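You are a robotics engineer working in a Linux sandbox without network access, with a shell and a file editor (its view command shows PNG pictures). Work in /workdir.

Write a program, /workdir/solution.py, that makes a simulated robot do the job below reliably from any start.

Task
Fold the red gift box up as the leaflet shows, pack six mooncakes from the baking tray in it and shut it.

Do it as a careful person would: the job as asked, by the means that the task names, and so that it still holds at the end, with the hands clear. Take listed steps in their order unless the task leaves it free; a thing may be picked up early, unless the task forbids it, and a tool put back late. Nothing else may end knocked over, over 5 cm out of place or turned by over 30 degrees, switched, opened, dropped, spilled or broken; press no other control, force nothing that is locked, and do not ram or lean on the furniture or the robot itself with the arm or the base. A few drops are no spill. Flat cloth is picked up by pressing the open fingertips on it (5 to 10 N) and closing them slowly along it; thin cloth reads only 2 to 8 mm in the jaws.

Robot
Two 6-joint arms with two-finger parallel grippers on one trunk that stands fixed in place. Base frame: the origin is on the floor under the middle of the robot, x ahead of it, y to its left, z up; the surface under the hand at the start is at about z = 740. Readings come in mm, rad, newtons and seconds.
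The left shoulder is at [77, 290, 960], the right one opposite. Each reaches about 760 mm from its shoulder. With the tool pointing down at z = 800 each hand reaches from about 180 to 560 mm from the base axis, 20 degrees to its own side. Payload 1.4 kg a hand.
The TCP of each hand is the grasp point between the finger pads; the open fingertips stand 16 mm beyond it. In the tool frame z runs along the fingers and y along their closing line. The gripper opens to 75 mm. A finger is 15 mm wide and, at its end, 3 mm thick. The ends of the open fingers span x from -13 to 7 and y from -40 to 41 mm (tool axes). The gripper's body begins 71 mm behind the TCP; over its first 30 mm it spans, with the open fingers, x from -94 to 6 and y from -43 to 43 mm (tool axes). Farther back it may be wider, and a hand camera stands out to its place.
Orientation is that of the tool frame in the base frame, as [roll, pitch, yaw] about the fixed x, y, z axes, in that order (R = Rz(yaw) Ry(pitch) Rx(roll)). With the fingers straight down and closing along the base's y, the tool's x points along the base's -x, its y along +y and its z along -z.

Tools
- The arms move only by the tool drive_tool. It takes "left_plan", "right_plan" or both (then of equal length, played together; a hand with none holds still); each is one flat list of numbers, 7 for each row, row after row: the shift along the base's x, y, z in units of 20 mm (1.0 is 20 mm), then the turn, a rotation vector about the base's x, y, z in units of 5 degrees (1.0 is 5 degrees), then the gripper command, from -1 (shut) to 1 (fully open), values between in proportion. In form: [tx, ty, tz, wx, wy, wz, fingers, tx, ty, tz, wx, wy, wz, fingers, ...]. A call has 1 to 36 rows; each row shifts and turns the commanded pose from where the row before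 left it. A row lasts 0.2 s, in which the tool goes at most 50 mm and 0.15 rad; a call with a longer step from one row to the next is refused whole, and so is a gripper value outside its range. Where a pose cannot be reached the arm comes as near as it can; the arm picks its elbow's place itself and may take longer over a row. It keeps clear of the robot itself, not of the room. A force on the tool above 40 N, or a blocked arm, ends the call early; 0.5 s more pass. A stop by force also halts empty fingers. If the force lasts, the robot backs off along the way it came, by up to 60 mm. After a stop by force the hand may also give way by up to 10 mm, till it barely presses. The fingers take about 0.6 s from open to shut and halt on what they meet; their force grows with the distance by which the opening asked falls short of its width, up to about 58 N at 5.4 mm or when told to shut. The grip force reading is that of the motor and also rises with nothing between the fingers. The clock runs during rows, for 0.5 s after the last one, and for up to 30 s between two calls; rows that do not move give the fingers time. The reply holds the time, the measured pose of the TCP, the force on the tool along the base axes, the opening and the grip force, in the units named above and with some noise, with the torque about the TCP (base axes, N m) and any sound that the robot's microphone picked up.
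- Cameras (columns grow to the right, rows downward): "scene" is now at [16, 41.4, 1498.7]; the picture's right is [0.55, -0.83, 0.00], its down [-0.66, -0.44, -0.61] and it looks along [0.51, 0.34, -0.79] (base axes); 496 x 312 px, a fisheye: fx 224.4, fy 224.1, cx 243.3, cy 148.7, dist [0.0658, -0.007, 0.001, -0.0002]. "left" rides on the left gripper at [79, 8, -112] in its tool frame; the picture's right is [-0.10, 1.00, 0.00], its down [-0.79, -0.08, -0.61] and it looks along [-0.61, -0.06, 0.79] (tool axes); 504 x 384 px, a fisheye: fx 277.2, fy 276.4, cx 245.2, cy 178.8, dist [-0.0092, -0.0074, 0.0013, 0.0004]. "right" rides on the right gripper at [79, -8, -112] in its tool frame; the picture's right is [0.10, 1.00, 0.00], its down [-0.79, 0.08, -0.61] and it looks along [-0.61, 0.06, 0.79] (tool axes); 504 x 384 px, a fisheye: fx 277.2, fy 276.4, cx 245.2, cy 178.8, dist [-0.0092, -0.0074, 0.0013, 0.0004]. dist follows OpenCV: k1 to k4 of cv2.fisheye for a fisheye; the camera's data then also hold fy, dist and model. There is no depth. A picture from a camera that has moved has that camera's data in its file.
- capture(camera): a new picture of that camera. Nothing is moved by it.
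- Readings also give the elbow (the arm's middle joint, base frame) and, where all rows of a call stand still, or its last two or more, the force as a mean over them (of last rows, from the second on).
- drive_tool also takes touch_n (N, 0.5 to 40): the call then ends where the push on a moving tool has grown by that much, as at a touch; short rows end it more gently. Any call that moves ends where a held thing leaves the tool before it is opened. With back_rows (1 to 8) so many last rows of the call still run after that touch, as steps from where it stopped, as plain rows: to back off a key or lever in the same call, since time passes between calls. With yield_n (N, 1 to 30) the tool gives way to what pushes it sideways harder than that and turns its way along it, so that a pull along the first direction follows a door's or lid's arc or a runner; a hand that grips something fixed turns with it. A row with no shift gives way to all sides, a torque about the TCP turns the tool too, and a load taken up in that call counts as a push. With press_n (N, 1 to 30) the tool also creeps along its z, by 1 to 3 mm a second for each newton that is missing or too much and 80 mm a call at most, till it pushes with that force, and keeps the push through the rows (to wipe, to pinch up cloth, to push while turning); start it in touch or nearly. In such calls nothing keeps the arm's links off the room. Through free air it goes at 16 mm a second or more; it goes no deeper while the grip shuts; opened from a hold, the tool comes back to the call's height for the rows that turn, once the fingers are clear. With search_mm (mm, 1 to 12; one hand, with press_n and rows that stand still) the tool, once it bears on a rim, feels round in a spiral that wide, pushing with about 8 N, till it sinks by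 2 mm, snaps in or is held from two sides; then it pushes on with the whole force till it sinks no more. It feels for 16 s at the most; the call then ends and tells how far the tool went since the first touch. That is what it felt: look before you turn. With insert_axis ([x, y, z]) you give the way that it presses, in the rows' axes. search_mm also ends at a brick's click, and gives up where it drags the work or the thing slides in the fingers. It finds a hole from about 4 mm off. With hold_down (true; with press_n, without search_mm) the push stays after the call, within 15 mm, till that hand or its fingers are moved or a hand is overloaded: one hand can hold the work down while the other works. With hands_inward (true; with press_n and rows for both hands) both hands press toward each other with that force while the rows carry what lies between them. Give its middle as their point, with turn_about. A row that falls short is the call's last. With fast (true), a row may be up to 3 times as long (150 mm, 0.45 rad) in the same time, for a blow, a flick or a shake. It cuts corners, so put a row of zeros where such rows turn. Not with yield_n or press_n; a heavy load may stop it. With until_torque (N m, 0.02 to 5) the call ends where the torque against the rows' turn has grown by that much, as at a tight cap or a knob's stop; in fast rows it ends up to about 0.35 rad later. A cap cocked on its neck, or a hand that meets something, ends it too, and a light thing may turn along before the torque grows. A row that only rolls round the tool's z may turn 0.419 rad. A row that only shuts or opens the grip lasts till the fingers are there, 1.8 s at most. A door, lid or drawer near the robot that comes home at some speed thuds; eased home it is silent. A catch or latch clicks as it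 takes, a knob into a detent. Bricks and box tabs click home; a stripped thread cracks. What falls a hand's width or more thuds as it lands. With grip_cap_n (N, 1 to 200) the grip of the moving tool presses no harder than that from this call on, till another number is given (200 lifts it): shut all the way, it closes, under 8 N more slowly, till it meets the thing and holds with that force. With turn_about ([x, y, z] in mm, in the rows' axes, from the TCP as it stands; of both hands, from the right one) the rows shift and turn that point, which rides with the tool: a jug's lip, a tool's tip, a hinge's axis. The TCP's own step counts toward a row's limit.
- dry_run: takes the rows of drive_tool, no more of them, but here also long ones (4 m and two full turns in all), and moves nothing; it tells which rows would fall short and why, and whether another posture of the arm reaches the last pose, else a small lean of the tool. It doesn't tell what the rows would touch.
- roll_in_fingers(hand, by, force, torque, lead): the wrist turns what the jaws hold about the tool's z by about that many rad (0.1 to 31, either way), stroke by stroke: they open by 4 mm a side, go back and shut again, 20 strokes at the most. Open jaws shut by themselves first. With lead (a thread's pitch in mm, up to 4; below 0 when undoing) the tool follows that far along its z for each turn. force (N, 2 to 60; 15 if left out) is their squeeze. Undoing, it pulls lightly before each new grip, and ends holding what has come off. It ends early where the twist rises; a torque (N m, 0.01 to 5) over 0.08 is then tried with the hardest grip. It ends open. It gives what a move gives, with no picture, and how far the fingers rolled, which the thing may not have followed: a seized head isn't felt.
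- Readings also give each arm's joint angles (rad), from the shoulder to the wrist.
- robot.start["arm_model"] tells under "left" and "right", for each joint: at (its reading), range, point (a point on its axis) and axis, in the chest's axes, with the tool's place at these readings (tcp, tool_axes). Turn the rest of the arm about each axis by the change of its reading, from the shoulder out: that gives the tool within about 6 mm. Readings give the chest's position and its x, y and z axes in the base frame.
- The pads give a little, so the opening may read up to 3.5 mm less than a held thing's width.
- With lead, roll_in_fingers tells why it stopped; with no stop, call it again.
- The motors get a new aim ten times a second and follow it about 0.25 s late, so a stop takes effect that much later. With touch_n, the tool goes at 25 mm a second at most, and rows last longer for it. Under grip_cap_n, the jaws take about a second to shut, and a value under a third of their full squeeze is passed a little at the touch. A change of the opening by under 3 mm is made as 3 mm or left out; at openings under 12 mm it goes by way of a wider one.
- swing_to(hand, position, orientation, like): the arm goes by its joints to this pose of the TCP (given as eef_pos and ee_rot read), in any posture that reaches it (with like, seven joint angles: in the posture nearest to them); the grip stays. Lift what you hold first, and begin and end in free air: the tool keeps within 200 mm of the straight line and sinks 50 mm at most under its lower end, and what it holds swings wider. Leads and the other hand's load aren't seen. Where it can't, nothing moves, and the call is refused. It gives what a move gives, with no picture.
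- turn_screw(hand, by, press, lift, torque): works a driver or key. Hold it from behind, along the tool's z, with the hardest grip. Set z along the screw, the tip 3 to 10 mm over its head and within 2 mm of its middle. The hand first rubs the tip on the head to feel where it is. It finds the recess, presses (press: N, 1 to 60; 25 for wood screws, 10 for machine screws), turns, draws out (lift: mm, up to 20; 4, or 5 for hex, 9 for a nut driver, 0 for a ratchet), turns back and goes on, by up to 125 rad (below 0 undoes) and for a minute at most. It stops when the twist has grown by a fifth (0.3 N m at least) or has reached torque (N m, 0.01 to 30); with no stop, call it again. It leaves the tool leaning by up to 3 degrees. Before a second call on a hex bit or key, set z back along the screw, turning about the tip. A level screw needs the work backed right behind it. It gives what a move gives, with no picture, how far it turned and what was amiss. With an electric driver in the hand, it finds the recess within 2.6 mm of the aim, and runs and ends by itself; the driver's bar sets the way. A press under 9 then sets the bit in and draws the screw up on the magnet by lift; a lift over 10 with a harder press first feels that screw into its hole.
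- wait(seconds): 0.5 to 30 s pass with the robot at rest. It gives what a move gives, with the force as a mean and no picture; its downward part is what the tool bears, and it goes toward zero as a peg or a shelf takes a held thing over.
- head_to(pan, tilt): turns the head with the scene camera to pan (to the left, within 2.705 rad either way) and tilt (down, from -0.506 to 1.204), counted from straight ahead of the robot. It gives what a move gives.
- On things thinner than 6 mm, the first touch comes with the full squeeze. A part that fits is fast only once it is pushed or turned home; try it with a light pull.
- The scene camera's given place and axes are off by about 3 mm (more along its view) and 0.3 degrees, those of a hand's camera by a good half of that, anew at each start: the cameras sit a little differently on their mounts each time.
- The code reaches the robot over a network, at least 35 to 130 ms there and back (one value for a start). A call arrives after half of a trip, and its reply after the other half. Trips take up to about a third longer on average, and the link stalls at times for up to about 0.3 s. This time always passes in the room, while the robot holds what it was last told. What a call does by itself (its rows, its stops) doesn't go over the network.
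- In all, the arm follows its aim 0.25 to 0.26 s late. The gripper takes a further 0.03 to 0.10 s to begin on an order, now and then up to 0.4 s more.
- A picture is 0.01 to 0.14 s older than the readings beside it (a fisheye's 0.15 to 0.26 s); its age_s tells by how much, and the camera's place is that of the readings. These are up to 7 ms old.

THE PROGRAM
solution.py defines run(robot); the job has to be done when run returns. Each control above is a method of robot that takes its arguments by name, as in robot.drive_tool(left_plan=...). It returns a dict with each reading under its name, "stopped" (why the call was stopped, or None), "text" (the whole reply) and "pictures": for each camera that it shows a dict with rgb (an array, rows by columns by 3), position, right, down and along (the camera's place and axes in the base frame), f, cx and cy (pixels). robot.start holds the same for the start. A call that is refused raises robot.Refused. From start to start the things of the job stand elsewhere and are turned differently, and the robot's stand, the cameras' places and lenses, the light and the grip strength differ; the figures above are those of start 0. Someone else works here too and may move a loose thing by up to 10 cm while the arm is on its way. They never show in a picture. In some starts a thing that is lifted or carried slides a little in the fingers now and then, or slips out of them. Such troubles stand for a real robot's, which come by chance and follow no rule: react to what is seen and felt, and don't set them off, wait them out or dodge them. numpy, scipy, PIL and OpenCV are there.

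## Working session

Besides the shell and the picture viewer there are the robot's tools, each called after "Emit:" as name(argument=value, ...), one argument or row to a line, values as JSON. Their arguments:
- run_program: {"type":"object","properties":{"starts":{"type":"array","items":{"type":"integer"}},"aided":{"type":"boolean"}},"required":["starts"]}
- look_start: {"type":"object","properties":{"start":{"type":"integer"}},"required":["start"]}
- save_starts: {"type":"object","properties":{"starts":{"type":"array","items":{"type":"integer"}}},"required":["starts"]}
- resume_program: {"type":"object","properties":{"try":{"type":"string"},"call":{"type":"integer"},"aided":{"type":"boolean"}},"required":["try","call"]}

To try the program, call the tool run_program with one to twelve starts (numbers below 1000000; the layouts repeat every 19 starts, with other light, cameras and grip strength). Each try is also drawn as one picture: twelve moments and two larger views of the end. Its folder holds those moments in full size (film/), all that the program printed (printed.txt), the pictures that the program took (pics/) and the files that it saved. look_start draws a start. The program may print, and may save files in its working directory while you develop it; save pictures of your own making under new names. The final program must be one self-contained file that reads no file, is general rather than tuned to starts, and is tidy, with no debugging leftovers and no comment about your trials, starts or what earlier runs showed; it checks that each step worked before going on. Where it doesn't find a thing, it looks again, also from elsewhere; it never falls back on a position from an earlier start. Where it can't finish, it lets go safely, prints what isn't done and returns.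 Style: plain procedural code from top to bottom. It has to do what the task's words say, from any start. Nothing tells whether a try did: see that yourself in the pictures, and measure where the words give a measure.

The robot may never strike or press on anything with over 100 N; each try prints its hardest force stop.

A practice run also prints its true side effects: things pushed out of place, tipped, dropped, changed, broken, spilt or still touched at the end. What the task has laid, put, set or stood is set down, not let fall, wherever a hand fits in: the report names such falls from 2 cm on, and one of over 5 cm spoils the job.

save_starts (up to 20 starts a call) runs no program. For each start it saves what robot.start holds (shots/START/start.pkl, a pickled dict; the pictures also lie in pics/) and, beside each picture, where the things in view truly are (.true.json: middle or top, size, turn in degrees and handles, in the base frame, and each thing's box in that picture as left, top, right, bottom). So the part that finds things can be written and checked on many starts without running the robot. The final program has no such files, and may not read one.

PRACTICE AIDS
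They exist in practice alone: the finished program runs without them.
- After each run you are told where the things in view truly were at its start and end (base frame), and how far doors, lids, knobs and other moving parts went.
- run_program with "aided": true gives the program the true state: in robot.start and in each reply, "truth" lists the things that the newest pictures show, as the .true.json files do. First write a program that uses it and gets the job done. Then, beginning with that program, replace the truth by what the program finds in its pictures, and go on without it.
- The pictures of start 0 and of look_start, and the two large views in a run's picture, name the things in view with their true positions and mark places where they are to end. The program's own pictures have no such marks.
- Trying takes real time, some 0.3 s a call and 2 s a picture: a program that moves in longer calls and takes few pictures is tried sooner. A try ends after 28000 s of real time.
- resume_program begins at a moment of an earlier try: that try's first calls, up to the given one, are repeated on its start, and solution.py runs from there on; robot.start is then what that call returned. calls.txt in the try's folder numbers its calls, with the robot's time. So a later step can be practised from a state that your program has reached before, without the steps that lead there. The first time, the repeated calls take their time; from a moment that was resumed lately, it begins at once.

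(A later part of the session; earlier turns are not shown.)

```bash
cd /workdir/src; cat p4_vision.py
```

```text
# ---------------------------------------------------------------- seeing

def project(view, points):
    """Pixels of base-frame points in a fisheye picture."""
    q = (np.asarray(points, float) - view.pose[:3, 3]) @ view.pose[:3, :3]
    r = np.hypot(q[..., 0], q[..., 1]) + 1e-9
    a = np.arctan2(r, q[..., 2])
    d = a * np.polyval([*view.dist[::-1], 1], np.minimum(a, 1.6) ** 2) / r
    return view.centre + view.focal * q[..., :2] * d[..., None]


def rays(view, pixels):
    p = (np.asarray(pixels, float) - view.centre) / view.focal
    d = np.linalg.norm(p, axis=-1) + 1e-9
    a = d
    for _ in range(8):
        a = d / np.polyval([*view.dist[::-1], 1], a ** 2)
    return np.concatenate([p * (np.sin(a) / d)[..., None], np.cos(a)[..., None]], -1) @ view.pose[:3, :3].T


def on_level(view, pixels, z):
    r = rays(view, pixels)
    return view.pose[:3, 3] + r * ((z - view.pose[2, 3]) / np.minimum(r[..., 2], -1e-3))[..., None]


def camera_pose(view, mean):
    """Where the camera truly stood, under these values of the belief."""
    if view.name == "scene":
        return view.given @ nudged(np.eye(4), mean[HEAD])
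    hidden = mean[ARMS[view.name]]
    tool = true_tool(S.arm[view.name], view.q, view.read, view.sense, hidden)
    return tool @ inverse(view.read) @ view.given @ nudged(np.eye(4), hidden[SEAT])


def fill_hull(mask, view, corners):
    """Mark in a mask what a convex body covers."""
    t = np.linspace(0, 1, 5)[:, None, None, None]
    points = (corners[:, None] * t + corners[None] * (1 - t)).reshape(-1, 3)
    points = points[unit(points - view.pose[:3, 3]) @ view.pose[:3, 2] > 0.1]
    if len(points) > 3:
        cv2.fillConvexPoly(mask, cv2.convexHull(project(view, points).round().astype(np.int32)), 1)


def robot_mask(view):
    """The pixels that the robot itself may cover, and the lens's black corners."""
    mask = np.zeros(view.rgb.shape[:2], np.uint8)
    for hand in HANDS:
        tool, parts = tool_pose(hand), gripper_parts(S.now[hand + "_finger_gap"])
        for part in parts[:-1] if hand == view.name else parts:
            fill_hull(mask, view, carry(tool, part))
        if hand != view.name:
            links = arm_spheres(hand, tool[None], 0)[0, len(HAND_RADII):]
            for a, b in zip(links, links[1:]):
                fill_hull(mask, view, np.vstack([a + 34 * CUBE, b + 34 * CUBE]))
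    if view.name == "scene":
        for y in range(-350, 400, 100):
            fill_hull(mask, view, CUBE * (90, 50, 14) + (89, y, 848))
    black = (cv2.blur(view.rgb.max(2), (3, 3)) < 10).astype(np.uint8)
    return cv2.dilate(mask | black, np.ones((5, 5) if view.name == "scene" else (9, 9), np.uint8)) > 0


def take_picture(name):
    """A picture with its camera's pose, a map of how red each pixel is, and the robot's mask."""
    reply = S.robot.capture(camera=name)
    shot = reply["pictures"][name]
    axes = Rotation.from_matrix(np.transpose([shot["right"], shot["down"], shot["along"]])).as_matrix()
    view = SimpleNamespace(name=name, rgb=np.asarray(shot["rgb"]), given=pose(axes, shot["position"]), dist=shot["dist"],
                           focal=np.array([shot["f"], shot["fy"]]), centre=np.array([shot["cx"], shot["cy"]]))
    if name != "scene":
        view.q, view.read, view.sense = read_joints(name), read_pose(name), S.sense[name].copy()
    view.pose = camera_pose(view, S.mean)
    view.smooth = gaussian_filter(view.rgb.astype(np.float32), (0.6, 0.6, 0))
    view.hidden = robot_mask(view)
    r, g, b = np.moveaxis(view.smooth, 2, 0)
    view.red = (r - g > 0.38 * r) & (r - g > 12) & (g - b < 0.5 * (r - g))
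    view.warm = r - b > 0.25 * r + 2
    trace("picture", reply, view)  #D
    return view


def edge_samples():
    """Points along the cut edges of the blank and its slots: panel, place and outward direction."""
    samples = []
    for index, panel in enumerate(PANELS.values()):
        outline = panel.outline
        for a, b in zip(outline, np.roll(outline, -1, 0)):
            length, along = np.linalg.norm(b - a), unit(b - a)
            for s in np.linspace(3, length - 3, int(length / 5)) if length > 8 else ():
                samples.append((index, *(a + s * along), -along[1], along[0]))
    samples = np.array(samples)
    return samples[:, 0].astype(int), samples[:, 1:3], samples[:, 3:5]


EDGE_PANEL, EDGE_PLACE, EDGE_OUT = edge_samples()


def placed_panels(box, angles):
    """The pose of each panel in the base frame, as one array."""
    return box_pose(box) @ np.array(list(panel_poses(dict(zip(CREASES, angles))).values()))


def box_silhouette(view, panels):
    """The box as it would look: for each pixel (at twice the resolution) whether card covers it."""
    mask = np.zeros(np.multiply(view.rgb.shape[:2], 2), np.uint8)
    t = np.linspace(0, 1, 8, endpoint=False)[None, :, None]
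    for place, panel in zip(panels, PANELS.values()):
        rim = (panel.outline[:, None] * (1 - t) + np.roll(panel.outline, -1, 0)[:, None] * t).reshape(-1, 2)
        for z in (0, CARD / 2, CARD):
            pixels = project(view, carry(place, np.c_[rim, np.full(len(rim), z)]))
            cv2.fillPoly(mask, [np.round(32 * pixels + 8).astype(np.int32)], 1, shift=4)
    return mask


def at_pixels(image, pixels, order=0, outside=0):
    return map_coordinates(image, [pixels[..., 1], pixels[..., 0]], order=order, cval=outside)


def outline_points(view, panels):
    """The edge samples that lie on the box's outline in this view: panel, place in it, pixel, outward normal."""
    places = panels[EDGE_PANEL]

    def pixel(flat, z):
        local = np.c_[flat, np.broadcast_to(z, len(flat))]
        return project(view, np.einsum("nij,nj->ni", places[:, :3, :3], local) + places[:, :3, 3])
    middle = pixel(EDGE_PLACE, CARD / 2)
    along = pixel(EDGE_PLACE + EDGE_OUT[:, ::-1] * (1, -1), CARD / 2) - middle
    normal = unit(along[:, ::-1] * (1, -1))
    normal *= np.sign(((pixel(EDGE_PLACE + EDGE_OUT, CARD / 2) - middle) * normal).sum(1))[:, None]
    z = np.where(((pixel(EDGE_PLACE, CARD) - middle) * normal).sum(1) > 0, CARD, 0)
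    pixels = pixel(EDGE_PLACE, z)
    card = box_silhouette(view, panels)
    good = np.linalg.norm(along, axis=1) > 0.08
    for s, covered in ((-1.5, 1), (1.5, 0), (3.5, 0)):
        good &= (at_pixels(card, 2 * (pixels + s * normal) + 0.5, outside=2) == covered)
        good &= at_pixels(view.hidden.view(np.uint8), pixels + s * normal, outside=1) == 0
    return EDGE_PANEL[good], np.c_[EDGE_PLACE, z][good], pixels[good], normal[good]


def find_edges(view, pixels, normals, reach):
    """Along each normal, the nearest place within reach where red card ends: offset, and whether found."""
    s = np.arange(-np.ceil(reach.max()) - 3, np.ceil(reach.max()) + 3.1, 0.5)
    line = pixels[:, None] + s[None, :, None] * normals[:, None]
    r, g, b = (at_pixels(view.smooth[..., i], line, 1, np.nan) for i in range(3))
    red, hidden = r - g, at_pixels(view.hidden.view(np.uint8), line, outside=1) > 0
    share = red / (r + 8)
    ends = (share[:, :-10] > 0.36) & (g - b < 0.5 * red)[:, :-10] & (red[:, 10:] < 0.45 * red[:, :-10]) & (share[:, 10:] < 0.27)
    ends &= ~hidden[:, 10:] & ~hidden[:, :-10] & (np.abs(s[5:-5]) <= reach[:, None])
    score = np.where(ends, np.nan_to_num(red[:, 4:-6] - red[:, 6:-4]) / (1 + (s[5:-5] / reach[:, None]) ** 2), 0)
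    best = score.argmax(1)
    window = red[np.arange(len(best))[:, None], best[:, None] + np.arange(11)]
    inside = (window - window[:, -1:]) / (window[:, :1] - window[:, -1:] + 1e-6)
    offset = s[best] - 0.25 + 0.5 * np.clip(inside, -0.2, 1.2).sum(1)
    return np.nan_to_num(offset), (score.max(1) > 0) & np.isfinite(offset)


def fit_box(view):
    """Fit camera pose, box pose and creases to the box's outline in a picture, starting from the belief."""
    view.pose = start = camera_pose(view, S.mean)
    link = np.zeros((26, 110))
    link[6:, :20] = np.eye(20)
    for i in np.arange(110)[HEAD if view.name == "scene" else ARMS[view.name]]:
        link[:6, i] = difference(camera_pose(view, S.mean + 0.1 * np.eye(110)[i]), start) / 0.1
    prior = link @ S.cov @ link.T + 1e-6 * np.eye(26)
    firm, spread, y = np.linalg.inv(prior), prior, np.zeros(26)

    def place(y):
        view.pose = nudged(start, y[:6])
        return placed_panels(S.mean[BOX] + y[6:12], S.mean[BENDS] + y[12:])
    for shrink in (1, 0.7, 0.5, 0.35, 0.2, 0.1, 0, 0):
        panel, local, pixels, normals = outline_points(view, place(y))
        if len(panel) < 12:
            view.pose = start
            return None
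        jac = np.empty((len(panel), 26))
        for i in range(26):
            places = place(y + 0.05 * np.eye(26)[i])[panel]
            moved = project(view, np.einsum("nij,nj->ni", places[:, :3, :3], local) + places[:, :3, 3])
            jac[:, i] = ((moved - pixels) * normals).sum(1) / 0.05
        unsure = np.sqrt(np.einsum("ni,ij,nj->n", jac, spread + shrink ** 2 * prior, jac))
        reach = np.clip(2.5 * unsure, 2.5, 40)
        offset, found = find_edges(view, pixels, normals, reach)
        step = np.zeros(26)
        for scale in (1, 0.5, 0.25, 0.15):
            weight = found / (1 + ((offset - jac @ step) / np.maximum(scale * reach, 0.5)) ** 2) ** 2
            information = (jac.T * weight) @ jac
            spread = np.linalg.inv(firm + information)
            step = spread @ (jac.T @ (weight * offset) - firm @ y)
        y = y + step
    place(y)
    agree = found & (np.abs(offset - jac @ step) < 1.2)
    return SimpleNamespace(y=y, gain=S.cov @ link.T @ firm, shrink=prior - spread, agree=agree, panel=panel,
                           pixels=pixels, surprise=y @ firm @ y)


def accept(fit):
    S.mean = S.mean + fit.gain @ fit.y
    S.cov = S.cov - fit.gain @ fit.shrink @ fit.gain.T
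    S.cov = (S.cov + S.cov.T) / 2


def finger_rims(gap):
    """Points on the outline of both fingers as their own camera sees it (tool frame), and the way along it."""
    rims = []
    for s in (1, -1):
        corners = np.array([(6, 22, -50), (6, 7, -13), (6, 1.7, TIP), (6, 0, TIP), (-6, 0, TIP), (-28, 0, -13)])
        corners = (corners + (0, gap / 2, 0)) * (1, s, 1)
        for i, count in ((0, 6), (1, 12), (4, 12)):
            a, b = corners[i], corners[i + 1]
            rims += [(a + t * (b - a), s * unit(b - a)) for t in np.linspace(0.15, 0.85, count)]
    return np.array(rims)[:, 0], np.array(rims)[:, 1]


def fit_fingers(view):
    """Learn how the camera sits on its hand from the fingers' outline against the red card."""
    index = np.arange(110)[ARMS[view.name]][SEAT]
    points, along = finger_rims(S.now[view.name + "_finger_gap"])
    prior, y, mount = S.cov[np.ix_(index, index)], np.zeros(6), inverse(view.read) @ view.given

    def pixels(y, points):
        lens = SimpleNamespace(**{**vars(view), "pose": mount @ nudged(np.eye(4), S.mean[index] + y)})
        return project(lens, points)
    bare = SimpleNamespace(smooth=view.smooth, hidden=np.zeros_like(view.hidden))
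    for reach in (9, 5, 2.5):
        here = pixels(y, points)
        inward = unit((pixels(y, points + along) - here)[:, ::-1] * (1, -1))
        offset, found = find_edges(bare, here, inward, np.full(len(here), reach))
        jac = np.transpose([((pixels(y + 0.05 * e, points) - here) * inward).sum(1) / 0.05 for e in np.eye(6)])
        weight = found / (1 + (2 * offset / reach) ** 2) ** 2
        spread = np.linalg.inv(np.linalg.inv(prior) + (jac.T * weight) @ jac)
        y = y + spread @ (jac.T @ (weight * offset) - np.linalg.solve(prior, y))
    if found.sum() > 15:
        accept(SimpleNamespace(y=y, gain=S.cov[:, index] @ np.linalg.inv(prior), shrink=prior - spread))


def search_box(view):
    """Roughly where on the table the box is, with its creases as believed, by the red area it covers."""
    small = view.red[::2, ::2].astype(np.float32) - 0.5
    small[view.hidden[::2, ::2]] = 0
    points = []
    for place, panel in zip(panel_poses(bends()).values(), PANELS.values()):
        low, high = panel.outline.min(0), panel.outline.max(0)
        grid = np.mgrid[low[0] + 4:high[0]:16, low[1] + 4:high[1]:16].reshape(2, -1).T
        grid = grid[[cv2.pointPolygonTest(panel.outline.astype(np.float32), tuple(p), False) > 0 for p in grid]]
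        points.append(carry(place, np.c_[grid, np.zeros(len(grid))]))
    points = np.vstack(points)
    best = (-np.inf, None)
    places = np.mgrid[150:640:12, -150:480:12].reshape(2, -1).T
    for yaw in range(-60, 110, 5):
        cloud = points @ turn(Z, yaw).T + TABLE * Z
        score = at_pixels(small, project(view, cloud[None] + np.c_[places, 0 * places[:, 0]][:, None]) / 2).sum(1)
        best = max(best, (score.max(), (*places[score.argmax()], yaw)))
    return dict(zip(("x", "y", "yaw"), best[1]))


def look(name):
    """Take a picture and learn from it.  Returns the share of the box's outline that is where the fit has it."""
    S.view = view = take_picture(name)
    if name != "scene" and S.now[name + "_finger_gap"] > 70:
        fit_fingers(view)
    fit = fit_box(view)
    if fit and fit.agree.mean() > 0.6:
        accept(fit)
    view.pose = camera_pose(view, S.mean)
    trace("seen", fit, view)  #D
    return fit.agree.mean() if fit else 1.0


def misfit(view, shape):
    """How many pixels tell against the box having this pose and these creases."""
    card = cv2.blur(25 * box_silhouette(view, placed_panels(shape[BOX], shape[BENDS])), (5, 5))[::2, ::2]
    return np.count_nonzero(np.where(card == 25, ~view.warm, (card == 0) & view.red) & ~view.hidden)


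def suppose(view, belief, changes):
    """What becomes of a belief with these guesses put in and the box fitted anew, and how well it suits the picture."""
    S.mean, S.cov = belief.mean.copy(), belief.cov.copy()
    expect(changes, 10)
    fit = fit_box(view)
    if fit:
        accept(fit)
    view.pose = camera_pose(view, S.mean)
    return SimpleNamespace(mean=S.mean, cov=S.cov, misfit=misfit(view, S.mean), agreement=fit.agree.mean() if fit else 0, fit=fit)


def recognise(view, guesses=()):
    """Find the box in a picture, though it may have been moved or have sprung open.  The guesses are other states
    that its creases may be in.  Returns the share of its outline that was found."""
    S.view, prior = view, SimpleNamespace(mean=S.mean, cov=S.cov)
    best, changes = suppose(view, prior, {}), {}
    for _ in range(3):
        if best.agreement > 0.95 or not best.fit:
            break
        S.mean, options = best.mean, list(guesses)
        if view.name == "scene":
            options.append(min(({name: angle} for name in CREASES for angle in range(0, 121, 10)), key=lambda c: misfit(view, shape_with(c))))
            options += [search_box(view)] if best.agreement < 0.85 else []
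        trial, option = min(((suppose(view, prior, {**changes, **o}), o) for o in [{}, *options]), key=lambda pair: pair[0].misfit)
        log('   alt', best.misfit, round(best.agreement, 2), '->', trial.misfit, round(trial.agreement, 2), {k: round(v) for k, v in option.items()})  #D
        if trial.misfit > 0.8 * best.misfit - 10:
            break
        best, changes = trial, {**changes, **option}
    S.mean, S.cov = (best.mean, best.cov) if best.agreement > 0.6 else (prior.mean, prior.cov)
    view.pose = camera_pose(view, S.mean)
    trace("seen", best.fit, view)  #D
    return best.agreement


def observe(*guesses):
    return recognise(take_picture("scene"), guesses)


CAKE_WIDTH, CAKE_HEIGHT = 49.0, 25.0
AROUND = np.array([turn(Z, a)[0] for a in range(0, 360, 15)])


def cake_scores(view, orange, feet):
    """How well the orange pixels show the outline of a cake that stands on each of these points."""
    ring = feet[:, None] + 24 * AROUND
    far = ((ring - view.pose[:3, 3]) * AROUND).sum(-1) > 0
    inner, outer, top = (at_pixels(orange, project(view, feet[:, None] + radius * AROUND + height * Z), 1, np.nan)
                         for radius, height in ((19, CAKE_HEIGHT * far[..., None]), (28, CAKE_HEIGHT * far[..., None]), (12, CAKE_HEIGHT)))
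    edge = inner * (1 - outer)
    seen = np.isfinite(edge).sum(1)
    return np.where(seen > 14, np.nansum(edge, 1) / (seen + 1) * np.nan_to_num(top, nan=0.8).mean(1) ** 2, 0)


def find_cakes(view):
    """The points on which mooncakes stand."""
    r, g, b = np.moveaxis(view.smooth, 2, 0)
    hue = (g - b) / (r - b + 1e-3)
    warm = (r - b > 0.4 * r + 4) & (hue > 0.24)
    yellow = cv2.blur((warm & (hue > 0.63)).astype(np.float32), (7, 7)) > 0.5
    orange = np.where(view.hidden, np.nan, warm).astype(np.float32)
    feet = np.mgrid[130:800:5, -450:550:5, TABLE + 3.5:TABLE + 4].reshape(3, -1).T
    feet = feet[at_pixels(orange * ~yellow, project(view, feet + CAKE_HEIGHT * Z)) == 1]
    scores, cakes = cake_scores(view, orange, feet), []
    while len(feet) and scores.max() > 0.4:
        near = feet[scores.argmax()] + np.mgrid[-7:8, -7:8, 0:1].reshape(3, -1).T
        weights = cake_scores(view, orange, near)
        cakes.append(np.average(near, 0, np.maximum(weights - 0.85 * weights.max(), 0)))
        scores[np.linalg.norm(feet - cakes[-1], axis=1) < 42] = 0
    return cakes


def leaflet_place(across, up):
    """A point of the leaflet, which leans back on its foot, in the frame of that foot."""
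    return np.array([across, 0.45 * up - 96, 0.89 * up])


DRAWINGS = [(w, h) for w in (-150, -50, 50, 150) for h in (142, 230)] + [(-102, 48), (102, 48)]
INKED = [leaflet_place(w + a, h + b) for w, h in DRAWINGS for a, b in ((-20, -6), (20, 6), (0, 14), (0, -14))]
PLAIN = ([leaflet_place(w, h) for w in range(-200, 201, 50) for h in (98, 186, 280)]
         + [leaflet_place(w, h) for w in range(-200, 201, 100) for h in (120, 165, 210, 255)]
         + [leaflet_place(w, h) for w in (-185, -20, 20, 185) for h in (25, 65)])


def find_leaflet(views):
    """The pose of the leaflet's foot, found by its ten red drawings, or None."""
    inks = []
    for view in views:
        red = (view.smooth[..., 0] - view.smooth[..., 1]) / (view.smooth[..., 0] + 8)
        box = cv2.dilate(box_silhouette(view, placed_panels(S.mean[BOX], S.mean[BENDS]))[::2, ::2], np.ones((15, 15), np.uint8))
        inks.append(np.where(view.hidden | (box > 0), np.nan, np.clip((red - np.median(red) - 0.08) / 0.1, 0, 1)))

    def best_of(places, yaw):
        score = 0
        for view, ink in zip(views, inks):
            inked, plain = (at_pixels(ink, project(view, points @ turn(Z, yaw).T + places[:, None]), outside=np.nan) for points in (INKED, PLAIN))
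            score = score + np.nansum(2 * inked - 1, 1) - np.nansum(plain, 1)
        return score.max(), yaw, tuple(places[score.argmax()])
    anywhere, around = np.mgrid[100:900:14, 300:900:14, TABLE:TABLE + 1].reshape(3, -1).T, np.mgrid[-15:16:3, -15:16:3, 0:1].reshape(3, -1).T
    rough = sorted(best_of(anywhere, yaw) for yaw in range(-120, -15, 6))[-4:]
    score, yaw, place = max(best_of(place + around, yaw + more) for _, yaw, place in rough for more in (-3, -1, 1, 3))
    log('leaflet', round(score, 2), np.array(place[:2]), yaw)  #D
    return pose(turn(Z, yaw), place) if score > 10 else None


def note_leaflet(foot):
    board = foot @ pose(turn(X, -27), leaflet_place(0, 150)) @ pose(place=10 * Y)
    S.things["leaflet"], S.things["leaflet's foot"] = block(board, (440, 40, 320)), block(foot, (440, 210, 8))


def note_tray(cakes):
    """The tray lies under the two rows of cakes."""
    middle = np.mean(cakes, 0)
    along = np.linalg.svd(np.subtract(cakes, middle))[2][0]
    S.things["tray"] = block(pose(np.column_stack([along, np.cross(Z, along), Z]), middle + 2.5 * Z), (270, 190, 12))


def note_cakes(cakes):
    S.things = {name: thing for name, thing in S.things.items() if name not in S.cakes}
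    S.cakes = dict(cakes)
    S.things.update({name: cake_block(foot, CAKE_WIDTH) for name, foot in S.cakes.items()})
```

```bash
cd /workdir/src; cat p5_plan.py
```

```text
# ---------------------------------------------------------------- planning

def hand_spheres():
    """The shut gripper as spheres in the tool frame: centre, radius, and the finger (1, -1, 0) each belongs to."""
    spheres = []
    for z, count in ((15, 2), (9, 2), (2, 3), (-5, 3), (-13, 3), (-23, 4), (-35, 4), (-50, 4)):
        r = np.interp(z, (-50, -13, 15), (11, 3.5, 1))
        for x in np.linspace(np.interp(z, (-50, -13, 15), (-62, -28, -6)) + r, 6 - r, count):
            spheres += [(x, s * r, z, r, s) for s in (1, -1)]
    spheres += [(x, y, -78, 17, 0) for x in (-79, -56, -32, -9) for y in (-28, 0, 28)]
    spheres += [(x, y, z, 5, 0) for x in (-90, 2) for y in (-39, 39) for z in (-67, -90)]
    spheres += [(-44, 0, -125, 38, 0), (81, 0, -117, 28, 0), (45, 0, -122, 14, 0), (15, 0, -127, 12, 0)]
    spheres = np.array(spheres, float)
    return spheres[:, :3], spheres[:, 3], spheres[:, 4]


HAND_CENTRES, HAND_RADII, FINGER = hand_spheres()
RADII = np.r_[HAND_RADII, 38, 37, 35, 42, [47.0] * 12]
FINGER_ENDS = 34
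ROOM_WANTED, ROOM_NEEDED = 14.0, 2.0


def block(place, size, cylinder=False):
    """An obstacle: the inverse of its middle's pose, half its size, and whether it is round."""
    return inverse(place), np.array(size) / 2, cylinder


def cake_block(foot, width):
    return block(pose(place=foot + CAKE_HEIGHT / 2 * Z), (width, width, CAKE_HEIGHT), True)


BODY = [block(pose(place=(29, 0, 850)), (300, 900, 24)), block(pose(place=(0, 0, 1000)), (200, 160, 1400))]
PANEL_BLOCKS = [(pose(place=(*(p.outline.min(0) + p.outline.max(0)) / 2, CARD / 2)), (*np.ptp(p.outline, axis=0), CARD))
                for p in PANELS.values()]


def box_blocks(angles):
    """The panels and the packed cakes as obstacles, with these changes to the box as it is believed."""
    key = (*np.round(shape_with(angles), 1), *S.packed)
    if key not in S.blocks:
        places = placed_panels(key[BOX], key[BENDS])
        S.blocks[key] = [block(place @ middle, size) for place, (middle, size) in zip(places, PANEL_BLOCKS)]
        S.blocks[key] += [cake_block(carry(places[0], (*spot, CARD)), CAKE_WIDTH - 4) for spot in S.packed]
    return S.blocks[key]


def arm_spheres(hand, tools, gaps):
    """For each tool pose, the centres of the spheres that make up gripper and arm; the upper arm's come last."""
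    arm = S.arm[hand]
    q = np.radians(joints_for(arm, tools))[:, :, None]
    local = HAND_CENTRES + np.multiply.outer(np.broadcast_to(gaps, len(tools)), FINGER / 2)[..., None] * Y
    gripper = local @ tools[:, :3, :3].transpose(0, 2, 1) + tools[:, None, :3, 3]
    out = np.cos(q[:, 0]) * X - arm.side * np.sin(q[:, 0]) * Y
    pitch = q[:, 1:4].sum(1)
    wrist = tools[:, :3, 3] - HAND * tools[:, :3, 2] - HAND_SIDE * tools[:, :3, 0]
    cuff = wrist - WRIST * (np.sin(pitch) * out + np.cos(pitch) * Z)
    shoulder = arm.base + SHOULDER * out
    elbow = shoulder + UPPER_ARM * (np.sin(q[:, 1]) * out + np.cos(q[:, 1]) * Z)
    crank = elbow + CRANK * (np.sin(q[:, 1] + q[:, 2]) * Z - np.cos(q[:, 1] + q[:, 2]) * out)
    outward = np.sin(pitch) * Z - np.cos(pitch) * out
    motor = [wrist + 69 * outward, 0.3 * wrist + 0.7 * cuff + 37 * outward]
    links = [motor, np.linspace(wrist, cuff, 3)[:2], np.linspace(cuff, crank, 6), np.linspace(elbow, shoulder, 6)]
    return np.concatenate([gripper, np.concatenate(links).transpose(1, 0, 2)], 1)


def distances(centres, blocks, radii=RADII):
    """From each sphere, by default those of an arm, to each obstacle."""
    places, halves, cylinders = (np.array(a) for a in zip(*blocks))
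    local = (centres @ places[:, :3, :3].reshape(-1, 3).T).reshape(*centres.shape[:-1], len(blocks), 3) + places[:, :3, 3]
    local[..., cylinders, :2] = np.linalg.norm(local[..., cylinders, :2], axis=-1, keepdims=True) * (1, 0)
    return np.linalg.norm(np.maximum(np.abs(local) - halves, 0), axis=-1) - radii[:, None]


def apart(first, second, radii=(RADII, RADII)):
    """The least distance between two sets of spheres, for each pose."""
    square = (first ** 2).sum(-1)[..., None] + (second ** 2).sum(-1)[..., None, :] - 2 * first @ np.swapaxes(second, -1, -2)
    return (np.sqrt(np.maximum(square, 0)) - radii[0][:, None] - radii[1]).min((-2, -1))


def room_from_robot(centres):
    """How far an arm stays from the robot's body, and its gripper from its own upper arm."""
    count = len(HAND_RADII)
    return np.minimum(distances(centres, BODY)[:, :-3].min((1, 2)), apart(centres[:, :count], centres[:, -6:], (HAND_RADII, RADII[-6:])))


def room_from_things(centres, angles, touched):
    """How far an arm stays from the table and all on it.  The fingers' ends are free to touch the named things."""
    names = ["table", *PANELS, *["packed cake"] * len(S.packed), *S.things]
    blocks = [block(pose(place=(0, 0, TABLE - 500)), (4000, 4000, 1000)), *box_blocks(angles), *S.things.values()]
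    gaps = distances(centres, blocks)
    near = [name in touched for name in names]
    gaps[..., :FINGER_ENDS, near] = np.inf
    gaps[..., :np.count_nonzero(FINGER), near] += 8
    return gaps.min((1, 2))


def cramped(changes):
    """A penalty for the box, with these changes, touching the things round it or leaving the table."""
    shape = shape_with(changes)
    places = placed_panels(shape[BOX], shape[BENDS])
    if any(cv2.pointPolygonTest(S.table, tuple(corner[:2]), False) < 0 for corner in carry(places[0], CUBE * (60, 75, 0))):
        return np.inf
    points = np.einsum("nij,nj->ni", places[EDGE_PANEL, :3, :2], EDGE_PLACE) + places[EDGE_PANEL, :3, 3]
    things = [thing for name, thing in S.things.items() if name not in S.cakes or not in_box(S.cakes[name])]
    return np.maximum(1 - distances(points, BODY + things, np.zeros(1)).min(1) / 10, 0).sum()


def in_box(foot):
    return np.all(np.abs(carry(inverse(box_pose()), foot)[:2]) < (70, 95))


def note_table():
    """All that is known of the table is that it reaches wherever things lie at the start."""
    places = placed_panels(S.mean[BOX], S.mean[BENDS])[EDGE_PANEL]
    points = [np.einsum("nij,nj->ni", places[:, :3, :2], EDGE_PLACE) + places[:, :3, 3]]
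    points += [carry(inverse(place), 0.9 * half * CUBE) for place, half, _ in S.things.values()]
    S.table = cv2.convexHull(np.vstack(points)[:, :2].astype(np.float32))


def arm_now(hand):
    """An arm's spheres where it is, and where it is told to be."""
    return [arm_spheres(hand, tool[None], S.now[hand + "_finger_gap"]) for tool in (tool_pose(hand), S.aim[hand])]


def review(hand, path, touched):
    """Rate a path: its penalty for tight spots, and the arm's spheres along it, as they are and as they are aimed."""
    arm = S.arm[hand]
    q = joints_for(arm, np.array([p.tool for p in path]))
    spare = slack(arm, q).min()
    if spare < 5 or np.abs(np.diff(q, axis=0)).max() > 60:
        return None
    room, real = np.inf, []
    for last, point in zip(path[:1] + path, path):
        step = difference(point.tool, last.tool)
        shares = np.linspace(1, 0, int(np.linalg.norm(step * (1, 1, 1, 2, 2, 2)) / 16) + 1, endpoint=False)
        real.append(arm_spheres(hand, np.array([nudged(last.tool, t * step) for t in shares]), point.width))
        room = min(room, room_from_things(real[-1][:None if point.angles == last.angles else 1], point.angles, touched).min())
        if room < ROOM_NEEDED:
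            return None
    real = np.concatenate(real)
    aims = np.array([aim_for(hand, joints, 0, p.push) for joints, p in zip(q, path)])
    aimed = arm_spheres(hand, aims, [p.width for p in path])
    spare = min(spare, slack(arm, joints_for(arm, aims)).min() + 3.5)
    room = min(room, room_from_robot(real).min() - 5, room_from_robot(aimed).min() - 8)
    if spare < 5 or room < ROOM_NEEDED:
        return None
    return SimpleNamespace(penalty=1.5 * max(ROOM_WANTED - room, 0) + max(14 - spare, 0), spheres=(real, aimed), path=path)


def crowding(first, second):
    """The penalty for two arms coming close, each given as it is and as it is aimed."""
    room = min(apart(a, b).min() for a, b in zip(first, second))
    return np.inf if room < 8 else max(25 - room, 0)


def other(hand):
    return HANDS[1 - HANDS.index(hand)]


def choose(choices, touched, holds=None):
    """The best of the choices (cost, function that gives a path), for either hand.  With holds, choices of the same
    kind for the other hand, also the best hold that leaves room for it.  Returns cost, hand, stroke and hold.
    After setbacks, other choices than the best get their chance."""
    S.blocks, best, held = {}, (np.inf, None, None, None), {}
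    holds = holds and sorted(holds, key=lambda choice: choice[0])
    resting = {hand: [arm_spheres(hand, RESTS[hand][None], 75)] * 2 for hand in HANDS}
    chance = np.random.default_rng(S.setbacks)
    choices = [(cost + chance.uniform(0, 8 * max(S.setbacks - 1, 0)), stroke) for cost, stroke in choices]
    for cost, stroke in sorted(choices, key=lambda choice: choice[0]):
        if cost >= best[0] - 4:
            break
        path = stroke()
        for hand in HANDS:
            work = review(hand, path, touched)
            if work and not holds:
                best = min(best, (cost + work.penalty + crowding(work.spheres, resting[other(hand)]), hand, stroke, None), key=lambda b: b[0])
            for i, (hold_cost, hold) in enumerate(holds if work and holds else ()):
                total = cost + work.penalty + hold_cost
                if total >= best[0] - 2:
                    break
                if (hand, i) not in held:
                    held[hand, i] = review(other(hand), hold(), HELD)
                if held[hand, i] and total + held[hand, i].penalty < best[0]:
                    pressing = [spheres[-1:] for spheres in held[hand, i].spheres]
                    total += held[hand, i].penalty + crowding(work.spheres, pressing)
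                    if total < best[0] and all(room_from_things(pressing[0], p.angles, HELD) > 4 for p in path):
                        best = (total, hand, stroke, hold)
    return best


LEANS = [(0, 0)] + [(lean, way) for lean in (10, 20, 30, 40, 50) for way in np.arange(0, 360, 600 / lean)]
ROTATIONS = np.array([turn(turn(Z, way)[0], lean) @ turn(Z, spin) @ DOWN for lean, way in LEANS for spin in range(0, 360, 20)])
TURNS = np.degrees(np.arccos(np.clip((np.einsum("aij,bij->ab", ROTATIONS, ROTATIONS) - 1) / 2, -1, 1)))
JOINT_WEIGHTS = np.array([1, 1, 1, 0.5, 0.5, 0.4])


def fitting(hand, point, touched):
    """Of a waypoint's many orientations, those that a hand can take: their index, own cost, cost of tightness,
    the gripper's middle and the weighted joint angles."""
    q = joints_for(S.arm[hand], point.tool)
    spare, own = slack(S.arm[hand], q), point.cost + (1 + point.tool[:, 2, 2]) * 25
    index = np.flatnonzero((spare > 7) & (own < 45))
    centres = arm_spheres(hand, point.tool[index], point.width)
    room = np.minimum(room_from_things(centres, point.angles, touched), room_from_robot(centres) - 12)
    tight = np.maximum(ROOM_WANTED - room, 0) ** 2 / 2 + np.maximum(16 - spare[index], 0) ** 2 / 3
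    facts = index, own[index], tight, centres[:, :len(HAND_RADII)].mean(1), q[index] * JOINT_WEIGHTS
    return [fact[room > ROOM_NEEDED + 1] for fact in facts]


def steered(stroke, touched):
    """Choices for a stroke that may take another orientation at each waypoint: for either hand the cheapest sequence
    of orientations, found by dynamic programming, and such as keep the hand more to its own side."""
    points, choices = stroke(repeat(ROTATIONS)), []
    for hand in HANDS:
        side, stages = S.arm[hand].side * Y, [fitting(hand, point, touched) for point in points]
        for aside in (0 * X, side, side + X, side - X) if all(len(stage[0]) for stage in stages) else ():
            total, trail, last, joints = np.zeros(len(stages[0][0])), [], stages[0][0], stages[0][4]
            for index, own, tight, middle, q in stages:
                ways = total[:, None] + np.where(TURNS[np.ix_(last, index)] < 27, (cdist(joints, q) / 5) ** 2, np.inf)
                total, last, joints = ways.min(0) + own + tight - 0.5 * middle @ aside, index, q
                trail.append(ways.argmin(0))
            pick, rots, cost = total.argmin(), [], 0
            for (index, own, *_), back in zip(stages[::-1], trail[::-1]):
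                rots, cost, pick = [ROTATIONS[index[pick]]] + rots, cost + own[pick] / len(stages), back[pick]
            if np.isfinite(total.min()):
                choices.append((cost, partial(stroke, rots)))
    return choices


def route(hand, tool, gap):
    """Waypoints through free air from where the hand is to a pose: straight by the joints, or by a detour."""
    arm, neighbour = S.arm[hand], arm_now(other(hand))
    start, end = joints_for(arm, tool_pose(hand)), joints_for(arm, tool)

    def room(q):
        centres = arm_spheres(hand, np.array([chain(arm, joints)[0] for joints in q]), max(gap, S.gap[hand]))
        return np.min([room_from_things(centres, {}, ()), room_from_robot(centres), *(apart(centres, n) - 5 for n in neighbour)])
    needed = min(25, room([start, end]) - 3)
    chance = np.random.default_rng(0)
    for spread in np.linspace(0, 40, 300):
        vias = np.linspace(start, end, 4) + spread * np.outer((0, 1, 1, 0), chance.normal(size=6) - 0.6 * np.eye(6)[1])
        q = np.vstack([np.linspace(a, b, int(np.abs((b - a) * JOINT_WEIGHTS).max() / 3) + 2)[1:] for a, b in zip(vias, vias[1:])])
        if slack(arm, q).min() > min(3, slack(arm, start) - 1) and room(q) > needed:
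            return [step_to(chain(arm, joints)[0], gap, speed=220) for joints in q[::-1][::3][::-1]]
    raise Interrupted(f"the {hand} hand finds no free way")


def travel(hand, tool, gap):
    if not go(hand, *route(hand, tool, gap), step_to(tool, gap), grip_cap_n=200):
        raise Interrupted(f"the {hand} hand was stopped on its way")


def press_to(hand, point, fix):
    """Go to a waypoint whose force is only a guess.  The force and the aim are corrected, in fix, until the fingertip
    neither lags nor strays."""
    way = unit(point.push)
    for _ in range(3):
        if not push_on(hand, step_to(shifted(point.tool, fix.offset), point.gap, fix.gain * point.push, point.speed, point.angles)):
            return False
        pushing, idle = (carry(aim_for(hand, read_joints(hand), 0, share * fix.gain * point.push), TIP * Z) for share in (1, 0))
        error = carry(tool_pose(hand), TIP * Z) - carry(point.tool, TIP * Z)
        ahead, astray = error @ way, error - (error @ way) * way
        fix.gain = np.clip(fix.gain * np.clip(1 - 0.8 * ahead / max((pushing - idle) @ way, 6), 0.7, 1.35), 0.4, 1.8)
        fix.offset = np.clip(fix.offset - (fix.offset @ way) * way - 0.6 * astray, -9, 9)
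        if ahead > -4.5 and np.linalg.norm(astray) < 7:
            break
    return True


def follow(hand, path):
    """Run along a path and do what its waypoints ask for on arrival.  Tells whether all of it was done."""
    fix, batch = SimpleNamespace(gain=0.85, offset=np.zeros(3)), []
    for point, after in zip(path, path[1:] + [None]):
        batch.append(point)
        if S.stepwise and not (point.then or point.guessed) and len(path) > 5: point.then = lambda hand: True  #D
        if point.then or point.guessed or not after or after.guessed:
            arrived = press_to(hand, point, fix) if point.guessed else push_on(hand, point) if len(batch) == 1 else go(hand, *batch)
            if not arrived or (point.then and point.then(hand) is False):
                return False
            batch = []
    return True
```

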